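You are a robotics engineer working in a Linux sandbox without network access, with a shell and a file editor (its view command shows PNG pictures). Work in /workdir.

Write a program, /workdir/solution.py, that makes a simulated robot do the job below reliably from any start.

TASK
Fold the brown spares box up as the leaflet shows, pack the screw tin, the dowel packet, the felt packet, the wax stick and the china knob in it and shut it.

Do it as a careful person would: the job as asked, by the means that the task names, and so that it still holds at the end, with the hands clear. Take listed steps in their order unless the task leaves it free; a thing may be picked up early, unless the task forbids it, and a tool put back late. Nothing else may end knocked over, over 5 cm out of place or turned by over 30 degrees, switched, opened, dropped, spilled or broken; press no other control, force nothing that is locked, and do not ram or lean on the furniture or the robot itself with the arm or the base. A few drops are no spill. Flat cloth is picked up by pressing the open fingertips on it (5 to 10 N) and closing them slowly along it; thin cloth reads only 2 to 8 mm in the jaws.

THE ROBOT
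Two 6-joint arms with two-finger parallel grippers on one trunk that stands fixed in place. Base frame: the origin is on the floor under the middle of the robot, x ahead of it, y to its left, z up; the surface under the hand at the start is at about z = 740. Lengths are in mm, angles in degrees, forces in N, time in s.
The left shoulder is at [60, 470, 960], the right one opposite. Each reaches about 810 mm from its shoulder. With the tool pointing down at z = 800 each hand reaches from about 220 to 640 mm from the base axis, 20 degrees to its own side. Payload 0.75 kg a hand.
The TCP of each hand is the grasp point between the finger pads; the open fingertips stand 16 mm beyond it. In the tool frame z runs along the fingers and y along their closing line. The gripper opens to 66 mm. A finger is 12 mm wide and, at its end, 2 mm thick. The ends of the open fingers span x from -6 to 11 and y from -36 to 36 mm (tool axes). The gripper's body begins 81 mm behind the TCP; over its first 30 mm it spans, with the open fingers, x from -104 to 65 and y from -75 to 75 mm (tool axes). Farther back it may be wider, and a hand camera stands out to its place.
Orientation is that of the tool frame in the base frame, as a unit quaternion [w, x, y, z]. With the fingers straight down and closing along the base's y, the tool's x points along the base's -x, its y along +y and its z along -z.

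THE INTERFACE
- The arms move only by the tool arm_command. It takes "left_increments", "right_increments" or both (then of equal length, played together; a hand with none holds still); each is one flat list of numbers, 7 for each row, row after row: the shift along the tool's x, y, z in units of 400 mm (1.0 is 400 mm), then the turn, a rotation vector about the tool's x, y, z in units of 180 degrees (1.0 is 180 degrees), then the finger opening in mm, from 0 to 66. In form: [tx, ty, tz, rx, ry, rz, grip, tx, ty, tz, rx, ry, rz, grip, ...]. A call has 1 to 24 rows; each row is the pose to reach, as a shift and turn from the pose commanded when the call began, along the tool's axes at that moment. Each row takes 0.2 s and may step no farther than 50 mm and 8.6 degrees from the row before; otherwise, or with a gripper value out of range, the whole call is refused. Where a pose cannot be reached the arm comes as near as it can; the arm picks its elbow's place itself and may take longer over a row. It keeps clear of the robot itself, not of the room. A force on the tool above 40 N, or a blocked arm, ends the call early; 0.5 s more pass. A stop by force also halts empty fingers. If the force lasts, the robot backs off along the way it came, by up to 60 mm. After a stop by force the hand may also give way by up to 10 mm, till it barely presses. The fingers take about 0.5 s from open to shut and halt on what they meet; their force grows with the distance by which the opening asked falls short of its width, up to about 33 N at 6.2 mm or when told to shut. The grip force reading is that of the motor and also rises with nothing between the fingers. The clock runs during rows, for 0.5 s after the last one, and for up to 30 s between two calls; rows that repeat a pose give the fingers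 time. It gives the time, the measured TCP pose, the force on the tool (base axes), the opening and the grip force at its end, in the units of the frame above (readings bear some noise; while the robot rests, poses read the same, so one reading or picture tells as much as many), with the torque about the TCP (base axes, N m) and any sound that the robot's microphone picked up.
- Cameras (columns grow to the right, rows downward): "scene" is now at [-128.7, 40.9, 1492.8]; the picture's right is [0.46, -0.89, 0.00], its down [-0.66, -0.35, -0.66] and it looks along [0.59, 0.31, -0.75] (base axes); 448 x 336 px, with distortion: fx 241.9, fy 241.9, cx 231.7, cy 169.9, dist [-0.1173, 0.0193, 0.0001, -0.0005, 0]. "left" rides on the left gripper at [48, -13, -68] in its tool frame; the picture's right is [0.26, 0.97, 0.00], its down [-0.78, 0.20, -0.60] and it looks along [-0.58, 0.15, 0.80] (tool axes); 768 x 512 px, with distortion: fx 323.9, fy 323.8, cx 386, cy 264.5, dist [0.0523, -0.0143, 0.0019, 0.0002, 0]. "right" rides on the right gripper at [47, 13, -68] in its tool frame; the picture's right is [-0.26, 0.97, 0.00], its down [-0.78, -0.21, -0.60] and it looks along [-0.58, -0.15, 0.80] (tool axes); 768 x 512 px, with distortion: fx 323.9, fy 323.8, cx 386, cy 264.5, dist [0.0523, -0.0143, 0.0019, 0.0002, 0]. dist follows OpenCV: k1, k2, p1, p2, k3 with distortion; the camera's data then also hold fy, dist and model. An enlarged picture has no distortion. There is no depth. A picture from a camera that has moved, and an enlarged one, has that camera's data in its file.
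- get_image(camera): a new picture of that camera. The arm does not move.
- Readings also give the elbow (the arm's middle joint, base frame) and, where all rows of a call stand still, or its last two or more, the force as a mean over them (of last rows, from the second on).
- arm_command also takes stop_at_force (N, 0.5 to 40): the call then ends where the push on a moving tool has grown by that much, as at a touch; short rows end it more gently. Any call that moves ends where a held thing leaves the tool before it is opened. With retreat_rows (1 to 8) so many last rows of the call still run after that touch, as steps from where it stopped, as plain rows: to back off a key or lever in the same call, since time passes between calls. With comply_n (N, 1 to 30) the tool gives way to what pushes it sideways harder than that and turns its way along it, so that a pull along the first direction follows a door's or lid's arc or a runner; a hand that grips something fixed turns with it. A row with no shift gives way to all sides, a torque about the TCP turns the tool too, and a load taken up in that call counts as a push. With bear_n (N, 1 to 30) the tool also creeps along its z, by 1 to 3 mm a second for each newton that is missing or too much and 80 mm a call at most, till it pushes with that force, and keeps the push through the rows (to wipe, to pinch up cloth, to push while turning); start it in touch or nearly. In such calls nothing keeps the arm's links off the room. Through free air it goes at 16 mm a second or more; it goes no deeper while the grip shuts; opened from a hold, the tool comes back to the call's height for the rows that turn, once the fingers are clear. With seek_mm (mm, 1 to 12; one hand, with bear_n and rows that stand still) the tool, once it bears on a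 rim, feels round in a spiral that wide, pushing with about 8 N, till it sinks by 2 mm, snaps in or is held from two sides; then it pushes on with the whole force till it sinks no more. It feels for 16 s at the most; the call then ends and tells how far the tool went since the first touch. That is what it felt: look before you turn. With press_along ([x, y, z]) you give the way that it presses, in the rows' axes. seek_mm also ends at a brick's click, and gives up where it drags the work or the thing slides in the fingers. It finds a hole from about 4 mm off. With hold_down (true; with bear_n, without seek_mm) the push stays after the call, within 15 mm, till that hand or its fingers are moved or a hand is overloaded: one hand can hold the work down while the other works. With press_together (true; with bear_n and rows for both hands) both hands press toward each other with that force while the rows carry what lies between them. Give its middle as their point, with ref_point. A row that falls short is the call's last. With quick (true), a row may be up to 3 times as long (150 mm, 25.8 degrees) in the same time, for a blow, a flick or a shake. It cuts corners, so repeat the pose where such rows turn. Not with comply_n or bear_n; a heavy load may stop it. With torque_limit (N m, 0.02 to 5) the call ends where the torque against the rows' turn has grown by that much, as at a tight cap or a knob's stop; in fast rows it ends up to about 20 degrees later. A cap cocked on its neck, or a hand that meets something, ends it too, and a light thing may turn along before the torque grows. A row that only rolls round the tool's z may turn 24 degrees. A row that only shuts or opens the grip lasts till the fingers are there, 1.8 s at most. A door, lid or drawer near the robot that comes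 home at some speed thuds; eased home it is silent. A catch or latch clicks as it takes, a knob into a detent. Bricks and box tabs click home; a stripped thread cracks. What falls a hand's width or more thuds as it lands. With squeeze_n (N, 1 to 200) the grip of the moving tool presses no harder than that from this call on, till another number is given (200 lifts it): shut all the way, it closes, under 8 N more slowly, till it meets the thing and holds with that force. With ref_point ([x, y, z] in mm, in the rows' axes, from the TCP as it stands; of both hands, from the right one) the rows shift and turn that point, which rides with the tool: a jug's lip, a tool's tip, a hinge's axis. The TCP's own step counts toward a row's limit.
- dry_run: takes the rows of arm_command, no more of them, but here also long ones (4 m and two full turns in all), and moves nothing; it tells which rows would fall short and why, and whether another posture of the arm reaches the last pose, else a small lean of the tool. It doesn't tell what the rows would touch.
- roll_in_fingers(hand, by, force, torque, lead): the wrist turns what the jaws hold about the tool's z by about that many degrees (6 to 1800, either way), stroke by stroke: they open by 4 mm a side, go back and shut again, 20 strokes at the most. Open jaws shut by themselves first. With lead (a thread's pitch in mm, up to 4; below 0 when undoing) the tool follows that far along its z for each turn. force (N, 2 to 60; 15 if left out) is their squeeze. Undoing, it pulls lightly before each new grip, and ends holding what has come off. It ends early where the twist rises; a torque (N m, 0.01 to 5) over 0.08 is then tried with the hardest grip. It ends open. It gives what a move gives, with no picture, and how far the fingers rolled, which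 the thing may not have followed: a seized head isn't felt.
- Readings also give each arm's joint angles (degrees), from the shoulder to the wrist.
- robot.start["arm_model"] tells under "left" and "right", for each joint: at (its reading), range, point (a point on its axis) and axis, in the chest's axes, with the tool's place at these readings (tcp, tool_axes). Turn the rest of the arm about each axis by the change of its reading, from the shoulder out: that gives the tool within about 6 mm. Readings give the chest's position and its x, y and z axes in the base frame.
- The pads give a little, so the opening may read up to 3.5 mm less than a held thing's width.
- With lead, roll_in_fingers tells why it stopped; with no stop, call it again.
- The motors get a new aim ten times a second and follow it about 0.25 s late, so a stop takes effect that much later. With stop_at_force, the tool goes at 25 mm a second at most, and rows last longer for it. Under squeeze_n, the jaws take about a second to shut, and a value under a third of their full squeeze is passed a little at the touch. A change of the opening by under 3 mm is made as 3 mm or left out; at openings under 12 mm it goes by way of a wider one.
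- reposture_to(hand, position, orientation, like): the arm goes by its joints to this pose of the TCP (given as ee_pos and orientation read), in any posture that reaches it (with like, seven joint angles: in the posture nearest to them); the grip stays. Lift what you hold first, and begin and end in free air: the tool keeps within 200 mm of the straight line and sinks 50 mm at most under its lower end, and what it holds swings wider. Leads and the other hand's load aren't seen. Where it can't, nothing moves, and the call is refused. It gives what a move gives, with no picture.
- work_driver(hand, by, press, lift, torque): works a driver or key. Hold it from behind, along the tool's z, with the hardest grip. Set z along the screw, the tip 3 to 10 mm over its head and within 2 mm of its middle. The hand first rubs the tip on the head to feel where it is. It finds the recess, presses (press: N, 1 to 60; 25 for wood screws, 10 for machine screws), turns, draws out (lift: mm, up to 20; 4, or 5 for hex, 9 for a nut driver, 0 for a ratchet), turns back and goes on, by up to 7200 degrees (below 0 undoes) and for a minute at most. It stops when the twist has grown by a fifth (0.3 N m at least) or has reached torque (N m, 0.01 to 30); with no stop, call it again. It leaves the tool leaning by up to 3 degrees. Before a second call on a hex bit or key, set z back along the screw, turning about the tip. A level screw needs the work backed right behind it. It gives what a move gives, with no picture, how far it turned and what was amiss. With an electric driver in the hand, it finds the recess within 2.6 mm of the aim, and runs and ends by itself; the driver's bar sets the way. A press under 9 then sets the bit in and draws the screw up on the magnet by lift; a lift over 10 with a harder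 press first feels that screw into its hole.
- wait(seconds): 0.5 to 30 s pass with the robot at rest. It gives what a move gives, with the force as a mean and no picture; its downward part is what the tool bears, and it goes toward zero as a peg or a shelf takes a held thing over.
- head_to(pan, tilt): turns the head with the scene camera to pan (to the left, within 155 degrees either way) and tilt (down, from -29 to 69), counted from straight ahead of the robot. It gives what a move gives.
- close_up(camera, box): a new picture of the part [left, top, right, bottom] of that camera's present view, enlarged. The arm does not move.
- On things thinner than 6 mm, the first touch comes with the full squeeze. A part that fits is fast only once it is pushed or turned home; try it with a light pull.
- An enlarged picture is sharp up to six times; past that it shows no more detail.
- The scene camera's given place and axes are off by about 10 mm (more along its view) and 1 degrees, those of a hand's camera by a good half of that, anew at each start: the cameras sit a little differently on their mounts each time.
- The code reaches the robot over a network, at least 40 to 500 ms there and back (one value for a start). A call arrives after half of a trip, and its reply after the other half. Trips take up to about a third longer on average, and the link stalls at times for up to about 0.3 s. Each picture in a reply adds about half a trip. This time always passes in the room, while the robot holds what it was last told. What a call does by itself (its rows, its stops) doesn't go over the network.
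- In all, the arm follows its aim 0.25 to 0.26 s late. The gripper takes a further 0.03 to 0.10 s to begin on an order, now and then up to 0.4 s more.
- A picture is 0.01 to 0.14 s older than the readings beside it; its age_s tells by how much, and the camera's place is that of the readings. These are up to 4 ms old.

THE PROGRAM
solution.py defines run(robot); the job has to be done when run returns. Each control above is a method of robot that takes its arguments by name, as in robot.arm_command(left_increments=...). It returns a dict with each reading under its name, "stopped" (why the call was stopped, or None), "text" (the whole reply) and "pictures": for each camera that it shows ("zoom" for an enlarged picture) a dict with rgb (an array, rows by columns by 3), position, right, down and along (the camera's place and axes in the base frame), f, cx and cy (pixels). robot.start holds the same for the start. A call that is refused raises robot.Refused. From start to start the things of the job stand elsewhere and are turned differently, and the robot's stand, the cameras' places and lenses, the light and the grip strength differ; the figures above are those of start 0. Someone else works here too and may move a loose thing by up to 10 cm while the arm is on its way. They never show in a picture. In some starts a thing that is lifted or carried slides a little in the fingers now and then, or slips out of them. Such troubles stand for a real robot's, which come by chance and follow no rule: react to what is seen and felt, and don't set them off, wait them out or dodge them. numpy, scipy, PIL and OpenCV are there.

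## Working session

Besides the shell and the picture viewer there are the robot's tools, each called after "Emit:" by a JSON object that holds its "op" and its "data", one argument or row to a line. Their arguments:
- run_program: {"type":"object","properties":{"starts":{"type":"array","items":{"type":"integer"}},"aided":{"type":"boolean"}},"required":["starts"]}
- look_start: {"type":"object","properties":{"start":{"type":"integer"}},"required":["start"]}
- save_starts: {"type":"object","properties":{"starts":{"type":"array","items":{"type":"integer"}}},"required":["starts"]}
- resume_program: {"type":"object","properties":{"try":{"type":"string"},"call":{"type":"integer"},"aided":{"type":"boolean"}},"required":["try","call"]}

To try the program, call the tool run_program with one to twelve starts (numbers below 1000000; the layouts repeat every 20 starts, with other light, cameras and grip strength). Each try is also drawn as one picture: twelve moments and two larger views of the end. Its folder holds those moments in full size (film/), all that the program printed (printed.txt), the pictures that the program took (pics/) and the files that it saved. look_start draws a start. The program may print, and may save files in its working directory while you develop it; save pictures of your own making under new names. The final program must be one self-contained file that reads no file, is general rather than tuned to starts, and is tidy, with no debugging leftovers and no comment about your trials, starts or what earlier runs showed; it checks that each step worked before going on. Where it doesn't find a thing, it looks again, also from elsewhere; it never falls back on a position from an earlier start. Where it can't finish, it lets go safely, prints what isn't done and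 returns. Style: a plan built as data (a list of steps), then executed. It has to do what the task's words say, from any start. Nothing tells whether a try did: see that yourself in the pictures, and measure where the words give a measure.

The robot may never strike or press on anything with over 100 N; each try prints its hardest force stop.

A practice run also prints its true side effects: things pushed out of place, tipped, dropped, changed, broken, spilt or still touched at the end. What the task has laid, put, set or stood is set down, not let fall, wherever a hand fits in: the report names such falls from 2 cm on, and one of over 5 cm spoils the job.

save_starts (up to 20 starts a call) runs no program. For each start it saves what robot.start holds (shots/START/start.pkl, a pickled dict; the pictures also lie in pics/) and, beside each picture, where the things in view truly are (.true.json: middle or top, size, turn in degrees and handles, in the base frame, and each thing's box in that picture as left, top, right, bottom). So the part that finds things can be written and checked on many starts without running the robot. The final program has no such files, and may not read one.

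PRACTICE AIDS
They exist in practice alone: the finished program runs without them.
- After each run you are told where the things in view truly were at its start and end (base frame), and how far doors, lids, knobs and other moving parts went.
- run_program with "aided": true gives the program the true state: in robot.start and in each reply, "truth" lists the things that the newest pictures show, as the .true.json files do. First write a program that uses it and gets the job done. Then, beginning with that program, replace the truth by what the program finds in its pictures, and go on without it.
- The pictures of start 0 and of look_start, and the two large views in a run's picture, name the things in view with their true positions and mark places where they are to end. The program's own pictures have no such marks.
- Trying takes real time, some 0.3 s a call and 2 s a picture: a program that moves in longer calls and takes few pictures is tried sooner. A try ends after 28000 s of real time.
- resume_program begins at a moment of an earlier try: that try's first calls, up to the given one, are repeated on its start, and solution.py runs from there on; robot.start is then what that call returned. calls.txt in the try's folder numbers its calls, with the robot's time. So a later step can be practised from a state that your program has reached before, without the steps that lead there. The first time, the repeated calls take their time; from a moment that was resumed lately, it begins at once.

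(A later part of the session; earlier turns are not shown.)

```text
truly, at the end (base frame, mm): brown spares box middle [448.0, 307.0, 741.0], turned -3.0 degrees; screw tin middle [410.0, 349.0, 753.0], turned 43.0 degrees; brown spares box inside top [448.0, 309.0, 743.0], turned -3.0 degrees; dowel packet middle [496.0, 343.0, 752.0], turned 87.0 degrees; felt packet middle [405.0, 273.0, 751.0], turned 87.0 degrees; wax stick middle [451.0, 311.0, 751.0], turned 88.0 degrees; china knob middle [491.0, 263.0, 755.0], turned 46.0 degrees; brown spares box lid flap middle [456.0, 471.0, 935.0], turned to 69.8 degrees (shut 90.0, open 0.0); brown spares box left lid wing middle [361.0, 445.0, 860.0], turned to 87.4 degrees (shut 90.0, open 0.0); brown spares box lid middle [455.0, 459.0, 849.0], turned to 26.2 degrees (shut 90.0, open 0.0); brown spares box right lid wing middle [545.0, 436.0, 860.0], turned to 92.1 degrees (shut 90.0, open 0.0); brown spares box left back ear middle [384.0, 390.0, 769.0], turned to 86.3 degrees (shut 90.0, open 0.0); brown spares box back wall middle [453.0, 409.0, 760.0], turned to 41.4 degrees (shut 90.0, open 0.0); brown spares box left side middle [351.0, 311.0, 769.0], turned to 89.9 degrees (shut 90.0, open 0.0); brown spares box right back ear middle [519.0, 384.0, 769.0], turned to 86.0 degrees (shut 90.0, open 0.0); brown spares box wall top middle [444.0, 228.0, 796.0], turned to 92.3 degrees (shut 90.0, open 0.0)
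truly, parts that move: brown spares box front wall turns from 90 (shut) to 0 (open) degrees: -0 at the start, -1.1 to 113.5 on the way, 89.5 at the end; brown spares box left side turns from 90 (shut) to 0 (open) degrees: 0 at the start, 0 to 153 on the way, 89.9 at the end; brown spares box wall top turns from 90 (shut) to 0 (open) degrees: -0 at the start, -0 to 153 on the way, 92.3 at the end; brown spares box left front ear turns from 90 (shut) to 0 (open) degrees: -0 at the start, -52 to 152.3 on the way, 89.6 at the end; brown spares box inner wall turns from 90 (shut) to 0 (open) degrees: -0 at the start, -2.3 to 108.7 on the way, 86.9 at the end; brown spares box back wall turns from 90 (shut) to 0 (open) degrees: -0 at the start, -3.5 to 90.4 on the way, 41.4 at the end; brown spares box right side turns from 90 (shut) to 0 (open) degrees: 0 at the start, 0 to 152.2 on the way, 89.5 at the end; brown spares box left back ear turns from 90 (shut) to 0 (open) degrees: 0 at the start, -52 to 132.7 on the way, 86.3 at the end

0@0 
1@1 calibrated 0.97 
2@57 L >ls=24| sq80 >ls=32| sq121 >ls=69| sq153 >ls=77 B+23-4+4| >| sq154 >ls=87 lfe=-25 lbe=-24 B+10-0+1| [t0 m15]L >rs=24 B-9+0-0| [t5 m23]sq80 >rs=36 B-21+3-2| [t5 m23]sq122 >rs=71| [t5 m18]sq163 >rs=85 rfe=-7 rbe=-6 B-22+1-1| >| [t5 m25]sq164 >rs=91 rfe=-19 rbe=-19 B-19-0-1| 
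3@434 ear138 >ls=83 lbe=75 B+28-11+8| 
4@470 ear145 >rs=85 rbe=83 B-7-7-2| 
5@506 ear135 >lfe=76| 
6@541 ear140 >rfe=80| 
7@577 L >wt=12 B-2+9-1| sq60 >wt=24| sq76 >wt=35 B-2+11-0| sq122 >wt=65| sq150 >wt=89| 
8@741 L >fw=23 B-0+10-0| >ls=77 lfe=94| sq76 >fw=40 wt=81| sq115 >ls=70 rs=73 lfe=104 rfe=85 fw=55 wt=72 B+0+15-0| sq120 >lfe=109 rfe=92 fw=64 B-1+14-0| 
9@895 sq94 >ls=89 lfe=77| 
10@923 sq95 >rs=91 lfe=92| 
11@951 pinch19 open click >fw=90 wt=90 iw=90| press 
12@1003 >| L >lf=27 B+1-11+1| sq122 >lf=71 B-1-9+1| 
13@1096 >| L >llw=30| sq122 >llw=70| sq149 >llw=87| 
14@1218 L >rlw=29| sq121 >rlw=73| sq150 >rlw=93| 
15@1322 >| .t15 w2 F10 y442 (ls=91 rs=90 lfe=90 rfe=90 lbe=88 rbe=80 fw=99 wt=95 iw=85 bw=12 llw=88 rlw=92 lf=69) .t30 w3 F19 y445 (fw=105 wt=92 bw=23) .t45 w3 F16 y448 (rbe=84 fw=109 iw=90 bw=32) >lbe=84 bw=7 ld=2 lf=76| [t0 m10].t15 w9 F3 y448 (lbe=84 rbe=81 fw=90 bw=8) .t30 w9 F2 y467 () .t45 w9 F3 y492 () .t60 w9 F3 y521 (lbe=87 rbe=86) .t75 w9 F4 y540 (bw=63) .t90 w9 F6 y568 (bw=83) >bw=27 ld=-0 lf=72| press 
16@1401 sc1.0 do1.0 fe1.0 wa1.0 ch0.9 tr1.0 
17@1414 rim2.6 sc1.0 do1.0 fe1.0 wa1.0 ch1.0 tr1.0 sc0.9 held48 sc1.0 
18@1459 do1.0 held33 do1.0 
19@1483 fe1.0 held39 fe1.0 
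20@1506 wa1.0 held22 wa1.0 
21@1529 ch0.5 held29 ch1.0 
22@1552 rim2.6 tr1.0 
23@1573 >| Backing off: stopped in row 4 (left hand): the force on the tool passed its limit at 40 N (the readings are from after the stop); the commanded pose is now the measured one
>bw=89 ld=88 lf=88 B+6-130-1 q0.56 ERR bw:89/41 ld:88/26 lf:88/70 xy0,-3| 
24@1608 
25@1609

start 32: the program ran to its end; ended at 3220 s after 1798 calls; force stops 1, the hardest at 48 N; side effects: none; picture: runs/101_start32/film.png
truly, at the start (base frame, mm): brown spares box middle [468.0, 365.0, 741.0], turned 10.0 degrees; screw tin middle [551.0, -50.0, 753.0], turned -173.0 degrees; brown spares box inside top [467.0, 367.0, 743.0], turned 10.0 degrees; dowel packet middle [515.0, 38.0, 753.0], turned -167.0 degrees; felt packet middle [467.0, -59.0, 752.0], turned 179.0 degrees; wax stick middle [400.0, 23.0, 752.0], turned -178.0 degrees; china knob middle [389.0, -71.0, 756.0], turned -173.0 degrees; brown spares box left side middle [346.0, 343.0, 741.0], turned to 0.0 degrees (shut 90.0, open 0.0); brown spares box left front ear middle [365.0, 237.0, 741.0], turned to -0.0 degrees (shut 90.0, open 0.0); brown spares box front wall middle [488.0, 258.0, 741.0], turned to -0.0 degrees (shut 90.0, open 0.0); flat grey tray middle [463.0, -15.0, 745.0], turned -173.0 degrees; brown spares box wall top middle [493.0, 227.0, 741.0], turned to -0.0 degrees (shut 90.0, open 0.0); brown spares box left back ear middle [326.0, 449.0, 741.0], turned to 0.0 degrees (shut 90.0, open 0.0); brown spares box inner wall middle [499.0, 198.0, 741.0], turned to -0.0 degrees (shut 90.0, open 0.0); brown spares box back wall middle [448.0, 473.0, 741.0], turned to -0.0 degrees (shut 90.0, open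 0.0); brown spares box right side middle [590.0, 388.0, 741.0], turned to 0.0 degrees (shut 90.0, open 0.0)
truly, at the end (base frame, mm): brown spares box back wall middle [451.0, 464.0, 769.0], turned to 87.7 degrees (shut 90.0, open 0.0); brown spares box left lid wing middle [360.0, 384.0, 774.0], turned to 90.0 degrees (shut 90.0, open 0.0); brown spares box lid middle [452.0, 388.0, 795.0], turned to 93.2 degrees (shut 90.0, open 0.0); brown spares box left side middle [355.0, 380.0, 769.0], turned to 89.6 degrees (shut 90.0, open 0.0); brown spares box wall top middle [453.0, 302.0, 796.0], turned to 93.7 degrees (shut 90.0, open 0.0); brown spares box right lid wing middle [544.0, 386.0, 774.0], turned to 90.9 degrees (shut 90.0, open 0.0); brown spares box lid flap middle [453.0, 311.0, 771.0], turned to 86.6 degrees (shut 90.0, open 0.0); brown spares box inner wall middle [453.0, 306.0, 769.0], turned to 85.5 degrees (shut 90.0, open 0.0); brown spares box right side middle [549.0, 382.0, 769.0], turned to 89.6 degrees (shut 90.0, open 0.0); brown spares box front wall middle [453.0, 299.0, 769.0], turned to 89.5 degrees (shut 90.0, open 0.0)
truly, parts that move: brown spares box left side turns from 90 (shut) to 0 (open) degrees: 0 at the start, 0 to 153.1 on the way, 89.6 at the end; brown spares box left front ear turns from 90 (shut) to 0 (open) degrees: -0 at the start, -51.9 to 149.5 on the way, 89.6 at the end; brown spares box front wall turns from 90 (shut) to 0 (open) degrees: -0 at the start, -0.4 to 110.7 on the way, 89.5 at the end; brown spares box wall top turns from 90 (shut) to 0 (open) degrees: -0 at the start, -0 to 148.2 on the way, 93.7 at the end; brown spares box left back ear turns from 90 (shut) to 0 (open) degrees: 0 at the start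, -51.9 to 142.7 on the way, 89.5 at the end; brown spares box inner wall turns from 90 (shut) to 0 (open) degrees: -0 at the start, -2.5 to 108.5 on the way, 85.5 at the end; brown spares box back wall turns from 90 (shut) to 0 (open) degrees: -0 at the start, -2.8 to 90.5 on the way, 87.7 at the end; brown spares box right side turns from 90 (shut) to 0 (open) degrees: 0 at the start, 0 to 149.4 on the way, 89.6 at the end

0@0 
1@1 calibrated 0.97 
2@57 L >ls=4| L >ls=26 B+9+2+1| sq83 >ls=48| [t0 m14]sq153 >ls=80 lfe=-5 lbe=-6| >| sq155 >ls=89 lfe=-23 lbe=-23 B+11-0+0| [t0 m13]L >rs=22 B-10+1-1| sq77 >rs=44| sq156 >rs=84 B-9+1-1| sq165 >rs=89 rfe=-13 rbe=-13 B-20+2-2| >| 
3@405 ear105 >lbe=41 B+26-5+8| ear149 >ls=78 lbe=83| 
4@473 ear149 >rs=79 rbe=83| 
5@509 ear134 >ls=83 lfe=79| 
6@544 ear142 >rfe=84| 
7@580 L >wt=4 B-2+8-1| L >wt=11 B-2+10-1| sq59 >wt=17 B-2+11-0| >| sq65 >wt=20| sq70 >wt=35 B-2+11-1| sq122 >wt=65| sq150 >wt=88| 
8@835 >| L >fw=20 B-0+10-1| sq73 >fw=34| sq114 >ls=79 lfe=91 fw=51 wt=72 B+0+16-1| >lfe=85| sq120 >ls=72 rs=72 lfe=101 fw=60 B-1+14-1| 
9@1008 sq94 >ls=86 lfe=95 rfe=89| 
10@1036 sq94 >rs=90| 
11@1065 pinch2 open >ls=90 lfe=90 fw=90 wt=90 iw=90 ERR wt:90/81| press 
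12@1098 >| L >lf=3| L >lf=31 B+0-10+1| sq122 >lf=69| 
13@1229 >| L >llw=30| sq122 >llw=69| [t0 m14]sq150 >llw=90| 
14@1351 [t0 m14]L >rlw=4| L >rlw=34| sq122 >rlw=71| [t5 m25]sq149 >rlw=92| 
15@1492 >| .t15 w9 F4 y394 (ls=90 rs=90 lfe=90 rfe=90 lbe=82 rbe=81 fw=90 wt=95 iw=86 llw=90 rlw=92 lf=67) .t30 w9 F4 y412 () .t45 w9 F6 y437 () .t60 w9 F4 y466 (lbe=86 rbe=86) .t75 w9 F5 y484 (bw=64) .t90 w9 F7 y513 (lbe=89 bw=84) >bw=27 ld=2| press 
16@1547 sc1.0 do1.0 fe1.0 wa1.0 ch1.0 tr0.9 
17@1560 rim2.5 sc1.0 do1.0 fe1.0 wa1.0 ch1.0 tr0.9 sc0.9 held48 sc1.0 
18@1605 do1.0 held33 do1.0 
19@1628 fe1.0 held39 fe1.0 
20@1651 wa1.0 held22 wa1.0 
21@1674 ch0.9 held30 ch1.0 
22@1697 rim2.5 tr0.9 
23@1718 >lf=63| Backing off: stopped in row 4 (left hand): the force on the tool passed its limit at 48 N (the readings are from after the stop); the commanded pose is now the measured one
>bw=40 ld=11 B+6-84+1| >| >bw=87 ld=88 lf=88 ERR ld:88/93| 
24@1797 
25@1798

start 123: the program ran to its end; ended at 2673 s after 1600 calls; force stops 1, the hardest at 61 N; side effects: none; picture: runs/101_start123/film.png
truly, at the start (base frame, mm): brown spares box middle [455.0, 399.0, 741.0], turned -17.0 degrees; screw tin middle [462.0, 111.0, 753.0], turned -85.0 degrees; brown spares box inside top [456.0, 400.0, 743.0], turned -17.0 degrees; dowel packet middle [373.0, 78.0, 753.0], turned -79.0 degrees; felt packet middle [468.0, 27.0, 752.0], turned -93.0 degrees; wax stick middle [384.0, -38.0, 752.0], turned -90.0 degrees; china knob middle [477.0, -51.0, 756.0], turned -85.0 degrees; brown spares box front wall middle [424.0, 294.0, 741.0], turned to -0.0 degrees (shut 90.0, open 0.0); brown spares box wall top middle [415.0, 264.0, 741.0], turned to -0.0 degrees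 (shut 90.0, open 0.0); brown spares box left side middle [336.0, 434.0, 741.0], turned to 0.0 degrees (shut 90.0, open 0.0); brown spares box right side middle [574.0, 363.0, 741.0], turned to 0.0 degrees (shut 90.0, open 0.0); brown spares box back wall middle [486.0, 503.0, 741.0], turned to -0.0 degrees (shut 90.0, open 0.0); brown spares box inner wall middle [406.0, 235.0, 741.0], turned to -0.0 degrees (shut 90.0, open 0.0); brown spares box left front ear middle [305.0, 331.0, 741.0], turned to -0.0 degrees (shut 90.0, open 0.0); brown spares box right front ear middle [543.0, 260.0, 741.0], turned to -0.0 degrees (shut 90.0, open 0.0); brown spares box left back ear middle [367.0, 537.0, 741.0], turned to 0.0 degrees (shut 90.0, open 0.0)
truly, at the end (base frame, mm): brown spares box middle [440.0, 319.0, 741.0], turned -5.0 degrees; screw tin middle [406.0, 356.0, 753.0], turned -133.0 degrees; brown spares box inside top [440.0, 320.0, 743.0], turned -5.0 degrees; dowel packet middle [492.0, 350.0, 752.0], turned -94.0 degrees; felt packet middle [395.0, 284.0, 751.0], turned -93.0 degrees; wax stick middle [445.0, 321.0, 751.0], turned -94.0 degrees; china knob middle [485.0, 274.0, 755.0], turned -129.0 degrees; brown spares box lid flap middle [453.0, 477.0, 937.0], turned to 71.1 degrees (shut 90.0, open 0.0); brown spares box left lid wing middle [358.0, 456.0, 862.0], turned to 89.4 degrees (shut 90.0, open 0.0); brown spares box lid middle [452.0, 467.0, 851.0], turned to 25.3 degrees (shut 90.0, open 0.0); brown spares box right lid wing middle [542.0, 441.0, 862.0], turned to 89.5 degrees (shut 90.0, open 0.0); brown spares box left back ear middle [379.0, 403.0, 769.0], turned to 87.2 degrees (shut 90.0, open 0.0); brown spares box back wall middle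 [448.0, 420.0, 761.0], turned to 43.6 degrees (shut 90.0, open 0.0); brown spares box left side middle [344.0, 326.0, 769.0], turned to 90.4 degrees (shut 90.0, open 0.0); brown spares box right back ear middle [513.0, 393.0, 769.0], turned to 87.1 degrees (shut 90.0, open 0.0); brown spares box wall top middle [433.0, 240.0, 796.0], turned to 94.5 degrees (shut 90.0, open 0.0)
truly, parts that move: brown spares box front wall turns from 90 (shut) to 0 (open) degrees: -0 at the start, -0.1 to 117.7 on the way, 89.5 at the end; brown spares box wall top turns from 90 (shut) to 0 (open) degrees: -0 at the start, -0 to 147.8 on the way, 94.5 at the end; brown spares box left side turns from 90 (shut) to 0 (open) degrees: 0 at the start, 0 to 151.5 on the way, 90.4 at the end; brown spares box right side turns from 90 (shut) to 0 (open) degrees: 0 at the start, 0 to 148.8 on the way, 90.4 at the end; brown spares box back wall turns from 90 (shut) to 0 (open) degrees: -0 at the start, -1 to 90.4 on the way, 43.6 at the end; brown spares box inner wall turns from 90 (shut) to 0 (open) degrees: -0 at the start, -2.8 to 108.1 on the way, 84.7 at the end; brown spares box left front ear turns from 90 (shut) to 0 (open) degrees: -0 at the start, -46.3 to 155.3 on the way, 89.6 at the end; brown spares box right front ear turns from 90 (shut) to 0 (open) degrees: -0 at the start, -28.4 to 156.4 on the way, 89.6 at the end

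0@0 
1@1 calibrated 0.97 
2@56 L >ls=24 B+10-2+1| sq80 >ls=43| sq121 >ls=69| >| sq152 >ls=86 lfe=-19 lbe=-20 B+16-0+1| [t0 m13]L >rs=14 B-11+1-1| sq66 >rs=32 B-9+2-1| [t5 m25]sq121 >rs=70| [t5 m23]sq163 >rs=88 rfe=-11 rbe=-12 B-15+1-0| >| 
3@367 ear142 >lbe=81| 
4@403 ear149 >rs=76 rbe=83| 
5@439 ear139 >lfe=79| 
6@474 ear138 >rfe=82| 
7@509 L >wt=2| L >wt=13| sq61 >wt=23| sq74 >wt=33| >| sq88 >wt=46| sq122 >wt=67| sq150 >wt=87| 
8@764 L >fw=23| sq77 >ls=82 fw=28 ERR fw:28/34| sq85 >rs=81 lfe=88 fw=49 wt=75| sq120 >ls=73 rs=70 lfe=75 rfe=95 fw=66 wt=70 B-0+9-1| 
9@894 sq95 >ls=85 lfe=103| 
10@922 sq95 >ls=91 rs=89 lfe=94| 
11@951 pinch8 open >lfe=90 rfe=90 fw=90 wt=90 iw=90 B+7+5+1 ERR wt:90/81| press 
12@991 >| L >rbe=79 lf=29 B+2-8+0| sq121 >lf=71| 
13@1084 >| L >llw=31| sq122 >llw=70| sq149 >llw=88| 
14@1206 L >rlw=14| sq75 >rlw=38| sq150 >llw=93 rlw=90| 
15@1309 >llw=89| .t15 w3 F8 y429 (ls=90 rs=90 lfe=90 rfe=90 lbe=87 rbe=82 fw=97 wt=95 iw=85 bw=9 llw=89 rlw=89 lf=70) .t30 w3 F12 y433 (fw=105 bw=23) .t45 w3 F11 y435 (bw=28) >bw=6 ld=-0 B-7-2-4| [t0 m12].t15 w9 F3 y431 (lbe=83 fw=90 bw=6) .t30 w9 F2 y449 () .t45 w9 F3 y474 () .t60 w9 F3 y502 (lbe=87 rbe=86) .t75 w9 F4 y521 (bw=66) .t90 w9 F6 y549 (bw=84) >rbe=84 bw=26 ld=1| press 
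16@1388 sc1.0 do1.0 fe1.0 wa1.0 ch0.9 tr0.8 
17@1401 sc0.9 held48 sc1.0 
18@1425 do1.0 held33 do1.0 
19@1449 fe1.0 held39 fe1.0 
20@1473 wa1.0 held22 wa1.0 
21@1497 rim2.5 ch1.0 tr0.9 ch0.9 held30 ch1.0 
22@1541 rim2.5 tr0.8 
23@1562 >| Backing off: stopped in row 16 (left hand): the force on the tool passed its limit at 61 N (the readings are from after the stop); the commanded pose is now the measured one
>bw=90 ld=87 lf=88 B-1-100-0 q0.53 ERR bw:90/44 ld:87/25 lf:88/71| 
24@1599 
25@1600

start 155: the program ran to its end; ended at 2911 s after 1822 calls; force stops 0; side effects: none; picture: runs/101_start155/film.png
truly, at the start (base frame, mm): brown spares box middle [437.0, 340.0, 741.0], turned 16.0 degrees; screw tin middle [521.0, 59.0, 753.0], turned -96.0 degrees; brown spares box inside top [436.0, 341.0, 743.0], turned 16.0 degrees; dowel packet middle [427.0, 44.0, 753.0], turned -90.0 degrees; felt packet middle [511.0, -25.0, 752.0], turned -104.0 degrees; wax stick middle [416.0, -72.0, 752.0], turned -101.0 degrees; china knob middle [505.0, -103.0, 756.0], turned -96.0 degrees; brown spares box left side middle [317.0, 306.0, 741.0], turned to 0.0 degrees (shut 90.0, open 0.0); brown spares box left front ear middle [347.0, 203.0, 741.0], turned to -0.0 degrees (shut 90.0, open 0.0); brown spares box front wall middle [467.0, 235.0, 741.0], turned to -0.0 degrees (shut 90.0, open 0.0); flat grey tray middle [467.0, -19.0, 745.0], turned -96.0 degrees; brown spares box wall top middle [475.0, 205.0, 741.0], turned to -0.0 degrees (shut 90.0, open 0.0); brown spares box left back ear middle [288.0, 410.0, 741.0], turned to 0.0 degrees (shut 90.0, open 0.0); brown spares box inner wall middle [483.0, 176.0, 741.0], turned to -0.0 degrees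 (shut 90.0, open 0.0); brown spares box back wall middle [407.0, 445.0, 741.0], turned to -0.0 degrees (shut 90.0, open 0.0); brown spares box right side middle [556.0, 374.0, 741.0], turned to 0.0 degrees (shut 90.0, open 0.0)
truly, at the end (base frame, mm): brown spares box back wall middle [452.0, 438.0, 769.0], turned to 87.7 degrees (shut 90.0, open 0.0); brown spares box left lid wing middle [358.0, 360.0, 775.0], turned to 88.6 degrees (shut 90.0, open 0.0); brown spares box lid middle [451.0, 362.0, 796.0], turned to 92.4 degrees (shut 90.0, open 0.0); brown spares box left side middle [354.0, 356.0, 769.0], turned to 89.5 degrees (shut 90.0, open 0.0); brown spares box wall top middle [450.0, 276.0, 796.0], turned to 92.8 degrees (shut 90.0, open 0.0); brown spares box right lid wing middle [543.0, 358.0, 775.0], turned to 88.9 degrees (shut 90.0, open 0.0); brown spares box lid flap middle [450.0, 285.0, 773.0], turned to 87.3 degrees (shut 90.0, open 0.0); brown spares box right side middle [548.0, 354.0, 769.0], turned to 89.5 degrees (shut 90.0, open 0.0); brown spares box inner wall middle [450.0, 280.0, 769.0], turned to 86.4 degrees (shut 90.0, open 0.0); brown spares box front wall middle [450.0, 273.0, 769.0], turned to 89.5 degrees (shut 90.0, open 0.0)
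truly, parts that move: brown spares box left side turns from 90 (shut) to 0 (open) degrees: 0 at the start, 0 to 147.7 on the way, 89.5 at the end; brown spares box left front ear turns from 90 (shut) to 0 (open) degrees: -0 at the start, -26.8 to 150.8 on the way, 89.6 at the end; brown spares box front wall turns from 90 (shut) to 0 (open) degrees: -0 at the start, -0.4 to 110.7 on the way, 89.5 at the end; brown spares box wall top turns from 90 (shut) to 0 (open) degrees: -0 at the start, -0 to 150.8 on the way, 92.8 at the end; brown spares box left back ear turns from 90 (shut) to 0 (open) degrees: 0 at the start, -27.1 to 144.2 on the way, 89.5 at the end; brown spares box inner wall turns from 90 (shut) to 0 (open) degrees: -0 at the start, -2.3 to 109.5 on the way, 86.4 at the end; brown spares box back wall turns from 90 (shut) to 0 (open) degrees: -0 at the start, -2.5 to 90.4 on the way, 87.7 at the end; brown spares box right side turns from 90 (shut) to 0 (open) degrees: 0 at the start, 0 to 150.9 on the way, 89.5 at the end

0@0 
1@1 calibrated 0.84 
2@59 L >rs=18 B-10-2-0| sq72 >rs=33 B-18-3-1| sq122 >rs=68 B-11-1-1| [t0 m8]>| sq163 >rs=87 rfe=-8 rbe=-8 B-19+2-1| sq165 >rs=90 rfe=-16 rbe=-17 B-18+1-0| >| L >ls=22 B+10+1+1| sq77 >ls=36 B+9+1+1| sq122 >ls=70| [t0 m12]sq153 >ls=86 lfe=-11 lbe=-11 B+19+2+1| >| 
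3@428 ear149 >ls=74 lbe=84| 
4@463 ear146 >rs=84 rbe=83| 
5@498 ear135 >ls=78 lfe=80| 
6@533 ear142 >rfe=81| 
7@568 L >wt=3 B-0+8-0| L >wt=8 B-1+12-0| sq55 >wt=15| >| sq64 >wt=22| sq73 >wt=34| sq122 >wt=66| sq149 >wt=87| 
8@818 L >fw=0 B+2+50-0| >| L >lfe=74 fw=11 B-1+12-1| sq61 >fw=23| sq77 >lfe=80 fw=41 wt=79| sq114 >ls=69 rs=75 lfe=93 rfe=86 rbe=73 fw=48 wt=71 B+0+14-0| >lfe=84 rbe=81| sq119 >lfe=93 rfe=93 fw=58 B-1+19-1| 
9@1057 sq95 >ls=87| 
10@1085 sq95 >rs=91 lfe=85| 
11@1114 pinch8 open >lfe=90 fw=90 wt=90 iw=90| press 
12@1154 >| L >lf=10| sq70 >lf=36| sq122 >lf=71| 
13@1277 >| L >llw=1| L >llw=26 B+8-4-3| sq121 >llw=67| [t0 m12]sq149 >llw=88| 
14@1436 [t0 m11]L >rlw=14| sq75 >rbe=78 rlw=40| [t5 m23]sq150 >rlw=90| 
15@1540 >lf=90 ERR lf:90/70| .t15 w9 F4 y374 (ls=90 rs=90 lfe=90 rfe=90 lbe=81 rbe=80 fw=90 wt=95 iw=86 llw=89 rlw=90 lf=70) .t30 w9 F3 y392 () .t45 w9 F8 y416 () .t60 w9 F4 y447 (lbe=86 rbe=86 wt=91 iw=90) .t75 w9 F5 y465 (bw=65) .t90 w9 F6 y493 (lbe=89 bw=85) >rbe=85 bw=29 ld=1 lf=71| press 
16@1595 sc1.0 do1.0 fe1.0 wa1.0 ch0.4 ERR123 tr0.9 sc1.0 do1.0 fe1.0 wa1.0 ch0.5 tr0.9 
17@1612 sc0.9 held48 sc1.0 
18@1636 do1.0 held33 do1.0 
19@1660 rim2.4 fe1.0 wa1.0 ch0.6 tr0.9 fe1.0 wa1.0 ch0.8 tr0.9 fe0.9 held39 fe0.9 
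20@1716 wa1.0 held21 wa1.0 
21@1740 ch0.8 held29 ch1.0 
22@1763 rim2.4 tr0.9 
23@1784 >| >bw=87 ld=88 lf=88 ERR ld:88/92| 
24@1821 
25@1822

start 141: the program ran to its end; ended at 2614 s after 1671 calls; force stops 0; side effects: none; picture: runs/101_start141/film.png
truly, at the start (base frame, mm): brown spares box middle [451.0, 396.0, 741.0], turned 6.0 degrees; screw tin middle [453.0, 96.0, 753.0], turned -96.0 degrees; brown spares box inside top [451.0, 397.0, 743.0], turned 6.0 degrees; dowel packet middle [359.0, 80.0, 753.0], turned -90.0 degrees; felt packet middle [442.0, 12.0, 752.0], turned -104.0 degrees; wax stick middle [347.0, -35.0, 752.0], turned -101.0 degrees; china knob middle [437.0, -66.0, 756.0], turned -96.0 degrees; brown spares box left side middle [328.0, 383.0, 741.0], turned to 0.0 degrees (shut 90.0, open 0.0); brown spares box left front ear middle [339.0, 276.0, 741.0], turned to -0.0 degrees (shut 90.0, open 0.0); brown spares box front wall middle [463.0, 287.0, 741.0], turned to -0.0 degrees (shut 90.0, open 0.0); brown spares box wall top middle [466.0, 256.0, 741.0], turned to -0.0 degrees (shut 90.0, open 0.0); brown spares box left back ear middle [317.0, 490.0, 741.0], turned to 0.0 degrees (shut 90.0, open 0.0); brown spares box inner wall middle [469.0, 226.0, 741.0], turned to -0.0 degrees (shut 90.0, open 0.0); brown spares box back wall middle [440.0, 504.0, 741.0], turned to -0.0 degrees (shut 90.0, open 0.0); flat grey tray middle [399.0, 18.0, 745.0], turned -96.0 degrees; brown spares box right side middle [575.0, 408.0, 741.0], turned to 0.0 degrees (shut 90.0, open 0.0)
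truly, at the end (base frame, mm): brown spares box left lid wing middle [361.0, 427.0, 774.0], turned to 88.1 degrees (shut 90.0, open 0.0); brown spares box lid middle [454.0, 430.0, 795.0], turned to 93.1 degrees (shut 90.0, open 0.0); brown spares box left side middle [357.0, 423.0, 769.0], turned to 89.4 degrees (shut 90.0, open 0.0); brown spares box back wall middle [454.0, 506.0, 769.0], turned to 87.7 degrees (shut 90.0, open 0.0); brown spares box wall top middle [454.0, 345.0, 796.0], turned to 90.8 degrees (shut 90.0, open 0.0); brown spares box lid flap middle [454.0, 353.0, 771.0], turned to 86.7 degrees (shut 90.0, open 0.0); brown spares box front wall middle [454.0, 341.0, 769.0], turned to 89.5 degrees (shut 90.0, open 0.0); brown spares box right lid wing middle [547.0, 427.0, 774.0], turned to 88.2 degrees (shut 90.0, open 0.0); brown spares box right side middle [551.0, 423.0, 769.0], turned to 89.4 degrees (shut 90.0, open 0.0)
truly, parts that move: brown spares box left side turns from 90 (shut) to 0 (open) degrees: 0 at the start, 0 to 148.9 on the way, 89.4 at the end; brown spares box left front ear turns from 90 (shut) to 0 (open) degrees: -0 at the start, -36.5 to 151.8 on the way, 89.6 at the end; brown spares box front wall turns from 90 (shut) to 0 (open) degrees: -0 at the start, -0.1 to 112.6 on the way, 89.5 at the end; brown spares box wall top turns from 90 (shut) to 0 (open) degrees: -0 at the start, -0 to 151.7 on the way, 90.8 at the end; brown spares box left back ear turns from 90 (shut) to 0 (open) degrees: 0 at the start, -36.6 to 140.2 on the way, 89.5 at the end; brown spares box inner wall turns from 90 (shut) to 0 (open) degrees: -0 at the start, -1.3 to 107.9 on the way, 88.5 at the end; brown spares box back wall turns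 from 90 (shut) to 0 (open) degrees: -0 at the start, -0.3 to 90.4 on the way, 87.7 at the end; brown spares box right side turns from 90 (shut) to 0 (open) degrees: 0 at the start, 0 to 150.8 on the way, 89.4 at the end

0@0 
1@1 calibrated 0.97 
2@61 L >ls=24 B+9+3+1| sq80 >ls=42| sq122 >ls=70| [t0 m15]sq152 >ls=87 lfe=-16 lbe=-15 B+16+3+1| >| L >rs=14 B-11+1-1| sq66 >rs=33 B-12+2-1| [t5 m25]sq121 >rs=67 B-11+1-1| >| [t5 m25]sq163 >rs=89 rfe=-15 rbe=-15 B-15+1-1| 
3@372 ear145 >ls=80 lbe=80| 
4@408 ear147 >rs=82 rbe=82| 
5@444 ear141 >lfe=80| 
6@479 ear141 >rfe=81| 
7@514 L >wt=1 B-0+11-0| >| L >wt=2 B-0+9-0| L >wt=12 B-0+9-1| sq60 >wt=25| sq77 >wt=31 B-2+15-1| >| sq88 >wt=46| sq121 >wt=67| sq150 >wt=89| 
8@825 L >fw=24 B-1+9-0| sq79 >lfe=92 fw=42 wt=79| sq115 >ls=72 rs=70 lfe=73 rfe=93 fw=62 wt=70 B-1+10-1| 
9@925 sq95 >ls=84 lfe=88| sq95 >ls=84 lfe=94 rfe=87| 
10@980 sq95 >ls=88 rs=90 lfe=89| 
11@1009 pinch2 open >fw=90 wt=90 iw=90 B-0+8+0 ERR wt:90/81| press 
12@1042 >| L >lf=29 B-0-9+0| sq121 >rbe=78 lf=69 B+0-8+0| 
13@1136 >| L >llw=27| sq122 >llw=70| [t0 m13]sq150 >llw=88| 
14@1258 [t0 m12]L >rlw=20| sq84 >rlw=44 B-8-5+3| sq149 >rlw=89| 
15@1362 >| [t0 m12].t15 w8 F3 y435 (ls=90 rs=90 lfe=90 rfe=90 lbe=79 rbe=80 fw=90 wt=95 iw=86 llw=88 rlw=88 lf=68) .t30 w9 F1 y454 () .t45 w9 F7 y477 () .t60 w11 F19 y506 (wt=90 iw=90) .t75 w9 F5 y527 (lbe=88 bw=62) .t90 w9 F6 y555 (bw=84) >rbe=82 bw=28 ld=5| press 
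16@1416 sc1.0 do1.0 fe1.0 wa1.0 ch1.0 tr0.9 
17@1429 sc0.9 held48 sc1.0 
18@1453 do1.0 held0 Backing off: the dowel packet is not between the fingers
do0.4 ERR17 do1.0 do1.0 held33 do1.0 
19@1508 fe0.9 held40 fe1.0 
20@1532 wa1.0 held22 wa1.0 
21@1556 rim2.5 ch0.3 ERR125 tr0.9 ch0.8 tr0.9 ch0.8 held29 ch1.0 
22@1612 rim2.5 tr0.9 
23@1633 >lf=63| >bw=86 ld=88 lf=88 ERR ld:88/93| 
24@1670 
25@1671

start 150: the program ran to its end; ended at 2398 s after 1684 calls; force stops 0; side effects: none; picture: runs/101_start150/film.png
truly, at the start (base frame, mm): brown spares box middle [448.0, 405.0, 741.0], turned -8.0 degrees; screw tin middle [403.0, -66.0, 753.0], turned 92.0 degrees; brown spares box inside top [448.0, 407.0, 743.0], turned -8.0 degrees; dowel packet middle [495.0, -38.0, 753.0], turned 98.0 degrees; felt packet middle [403.0, 19.0, 752.0], turned 84.0 degrees; wax stick middle [491.0, 78.0, 752.0], turned 87.0 degrees; china knob middle [398.0, 97.0, 756.0], turned 92.0 degrees; flat grey tray middle [447.0, 18.0, 745.0], turned 92.0 degrees; brown spares box front wall middle [432.0, 297.0, 741.0], turned to -0.0 degrees (shut 90.0, open 0.0); brown spares box wall top middle [427.0, 266.0, 741.0], turned to -0.0 degrees (shut 90.0, open 0.0); brown spares box left front ear middle [309.0, 317.0, 741.0], turned to -0.0 degrees (shut 90.0, open 0.0); brown spares box inner wall middle [423.0, 236.0, 741.0], turned to -0.0 degrees (shut 90.0, open 0.0); brown spares box left side middle [325.0, 423.0, 741.0], turned to 0.0 degrees (shut 90.0, open 0.0); brown spares box right front ear middle [555.0, 280.0, 741.0], turned to -0.0 degrees (shut 90.0, open 0.0); brown spares box right side middle [571.0, 387.0, 741.0], turned to 0.0 degrees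 (shut 90.0, open 0.0); brown spares box back wall middle [464.0, 513.0, 741.0], turned to -0.0 degrees (shut 90.0, open 0.0)
truly, at the end (base frame, mm): brown spares box left lid wing middle [356.0, 432.0, 774.0], turned to 88.3 degrees (shut 90.0, open 0.0); brown spares box lid middle [448.0, 428.0, 795.0], turned to 92.8 degrees (shut 90.0, open 0.0); brown spares box left side middle [351.0, 429.0, 769.0], turned to 89.4 degrees (shut 90.0, open 0.0); brown spares box back wall middle [454.0, 504.0, 769.0], turned to 88.3 degrees (shut 90.0, open 0.0); brown spares box wall top middle [442.0, 343.0, 796.0], turned to 92.2 degrees (shut 90.0, open 0.0); brown spares box lid flap middle [443.0, 351.0, 770.0], turned to 87.1 degrees (shut 90.0, open 0.0); brown spares box inner wall middle [442.0, 347.0, 769.0], turned to 87.0 degrees (shut 90.0, open 0.0); brown spares box front wall middle [442.0, 340.0, 769.0], turned to 89.5 degrees (shut 90.0, open 0.0); brown spares box right lid wing middle [540.0, 418.0, 774.0], turned to 89.8 degrees (shut 90.0, open 0.0); brown spares box right side middle [544.0, 414.0, 769.0], turned to 89.4 degrees (shut 90.0, open 0.0)
truly, parts that move: brown spares box front wall turns from 90 (shut) to 0 (open) degrees: -0 at the start, -0.1 to 115.3 on the way, 89.5 at the end; brown spares box wall top turns from 90 (shut) to 0 (open) degrees: -0 at the start, -0 to 151.7 on the way, 92.2 at the end; brown spares box left front ear turns from 90 (shut) to 0 (open) degrees: -0 at the start, -35.7 to 151.9 on the way, 89.6 at the end; brown spares box inner wall turns from 90 (shut) to 0 (open) degrees: -0 at the start, -2.1 to 108.3 on the way, 87 at the end; brown spares box left side turns from 90 (shut) to 0 (open) degrees: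 0 at the start, 0 to 148.4 on the way, 89.4 at the end; brown spares box right front ear turns from 90 (shut) to 0 (open) degrees: -0 at the start, -33.1 to 152.5 on the way, 89.6 at the end; brown spares box right side turns from 90 (shut) to 0 (open) degrees: 0 at the start, 0 to 150 on the way, 89.4 at the end; brown spares box back wall turns from 90 (shut) to 0 (open) degrees: -0 at the start, -0.3 to 90.4 on the way, 88.3 at the end

0@0 
1@1 calibrated 0.97 
2@57 L >rs=5 B-10+2-1| [t5 m18]L >rs=28 B-9+1-1| [t5 m19]sq86 >rs=48 B-11+3-1| [t10 m25]sq159 >rs=83 B-11+2-1| >| [t5 m25]sq165 >rs=89 rfe=-15 rbe=-15 B-17-1-0| >| L >ls=23 B+8+1+1| sq78 >ls=31| sq122 >ls=69| sq152 >ls=85 lfe=-16 lbe=-16 B+13+1+0| >| 
3@428 ear142 >ls=78 lbe=79| 
4@463 ear148 >rs=82 rbe=82| 
5@498 ear137 >lfe=79| 
6@533 ear142 >rfe=81| 
7@568 L >wt=12 B-0+9-0| sq60 >wt=18| sq67 >wt=30| sq85 >wt=40| sq121 >wt=65| >| sq149 >wt=87| 
8@779 L >fw=20 B-1+12-1| sq73 >fw=31 B-2+15-1| >| sq90 >lfe=93 fw=46 wt=73| sq119 >ls=67 rs=73 lfe=104 rfe=88 rbe=78 fw=62 B+1+12-0| 
9@929 sq95 >ls=84 lfe=94| sq95 >ls=82| 
10@984 sq95 >ls=86 rs=90| 
11@1012 pinch2 open >ls=90 lfe=90 fw=90 wt=90 iw=90 ERR wt:90/81| press 
12@1045 >| L >lf=21 B+2-24+0| sq85 >lf=47| sq122 >lf=71| 
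13@1169 >| L >llw=31| sq122 >llw=70| [t0 m15]sq150 >llw=88| 
14@1290 [t0 m15]L >rlw=25| sq122 >rlw=70| sq150 >rlw=91| 
15@1395 >lf=77| .t15 w2 F9 y443 (ls=90 rs=90 lfe=90 rfe=90 lbe=89 rbe=80 fw=99 wt=95 iw=84 bw=13 llw=88 rlw=90 lf=70) .t30 w3 F13 y447 (fw=105 wt=90 iw=89 bw=24) .t45 w2 F11 y451 (rbe=84 fw=109 bw=33) >lbe=84 bw=8 ld=-0 lf=69 B-6+1-4| [t0 m9].t15 w9 F3 y444 (lbe=83 rbe=81 fw=90 bw=8) .t30 w9 F1 y461 () .t45 w9 F2 y487 () .t60 w9 F4 y516 (lbe=86 rbe=86) .t75 w9 F4 y534 (bw=64) .t90 w9 F6 y562 (lbe=89 iw=92 bw=84) >rbe=85 bw=25 ld=0| press 
16@1474 sc1.0 do1.0 fe1.0 wa1.0 ch1.0 tr1.0 
17@1487 rim2.5 sc1.0 do1.0 fe1.0 wa1.0 ch1.0 tr1.0 sc0.9 held48 sc1.0 
18@1532 do1.0 held33 do1.0 
19@1556 fe1.0 held39 fe1.0 
20@1579 wa1.0 held21 wa1.0 
21@1602 ch0.5 held29 ch1.0 
22@1625 rim2.5 tr1.0 
23@1646 >| >bw=87 ld=87 lf=88 ERR ld:87/93| 
24@1683 
25@1684
```

```bash
cd /workdir; ls runs/101_start30 runs/101_start30/film; tail -45 runs/101_start30/calls.txt | cut -c1-260; cat calls.sh
```

```text
runs/101_start30:
calls.txt
film
film.png
log.pkl
pics
printed.txt
solution.py

runs/101_start30/film:
00_0s.png
01_70s.png
02_120s.png
03_239s.png
04_372s.png
05_639s.png
06_788s.png
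07_1079s.png
08_1328s.png
09_1815s.png
10_2120s.png
11_2449s.png
1565 2374.3 s wait
1566 2376.5 s reposture_to
1567 2377.6 s wait
1568 2377.7 s get_image
1569 2379.1 s wait
1570 2380.9 s reposture_to
1571 2382.1 s wait
1572 2382.2 s get_image
1573 2383.5 s wait
1574 2386.9 s reposture_to
1575 2388.0 s wait
1576 2388.1 s get_image
1577 2389.4 s wait
1578 2391.0 s reposture_to
1579 2392.2 s wait
1580 2392.3 s get_image
1581 2393.6 s wait
1582 2396.2 s reposture_to
1583 2397.3 s wait
1584 2397.4 s get_image
1585 2398.8 s wait
1586 2400.7 s arm_command
1587 2403.3 s reposture_to
1588 2404.7 s arm_command
1589 2406.3 s arm_command
1590 2409.6 s arm_command
1591 2414.6 s arm_command
1592 2416.4 s arm_command
1593 2419.1 s arm_command
1594 2422.9 s arm_command
1595 2424.7 s arm_command
1596 2428.1 s arm_command
1597 2429.9 s reposture_to
1598 2431.0 s wait
1599 2431.1 s get_image
1600 2432.5 s wait
1601 2434.2 s reposture_to
1602 2435.3 s wait
1603 2435.4 s get_image
1604 2436.7 s wait
1605 2439.4 s reposture_to
1606 2440.5 s wait
1607 2440.6 s get_image
1608 2441.9 s wait
1609 2448.9 s reposture_to
#!/bin/bash
# numbers of the calls just before each look of a run
cd /workdir; d=${1:-$(ls -d runs/* | sort | tail -1)}; echo $d; awk '/get_image/{n++; if(n%2) printf "%d ", $1-1}' $d/calls.txt; echo
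```

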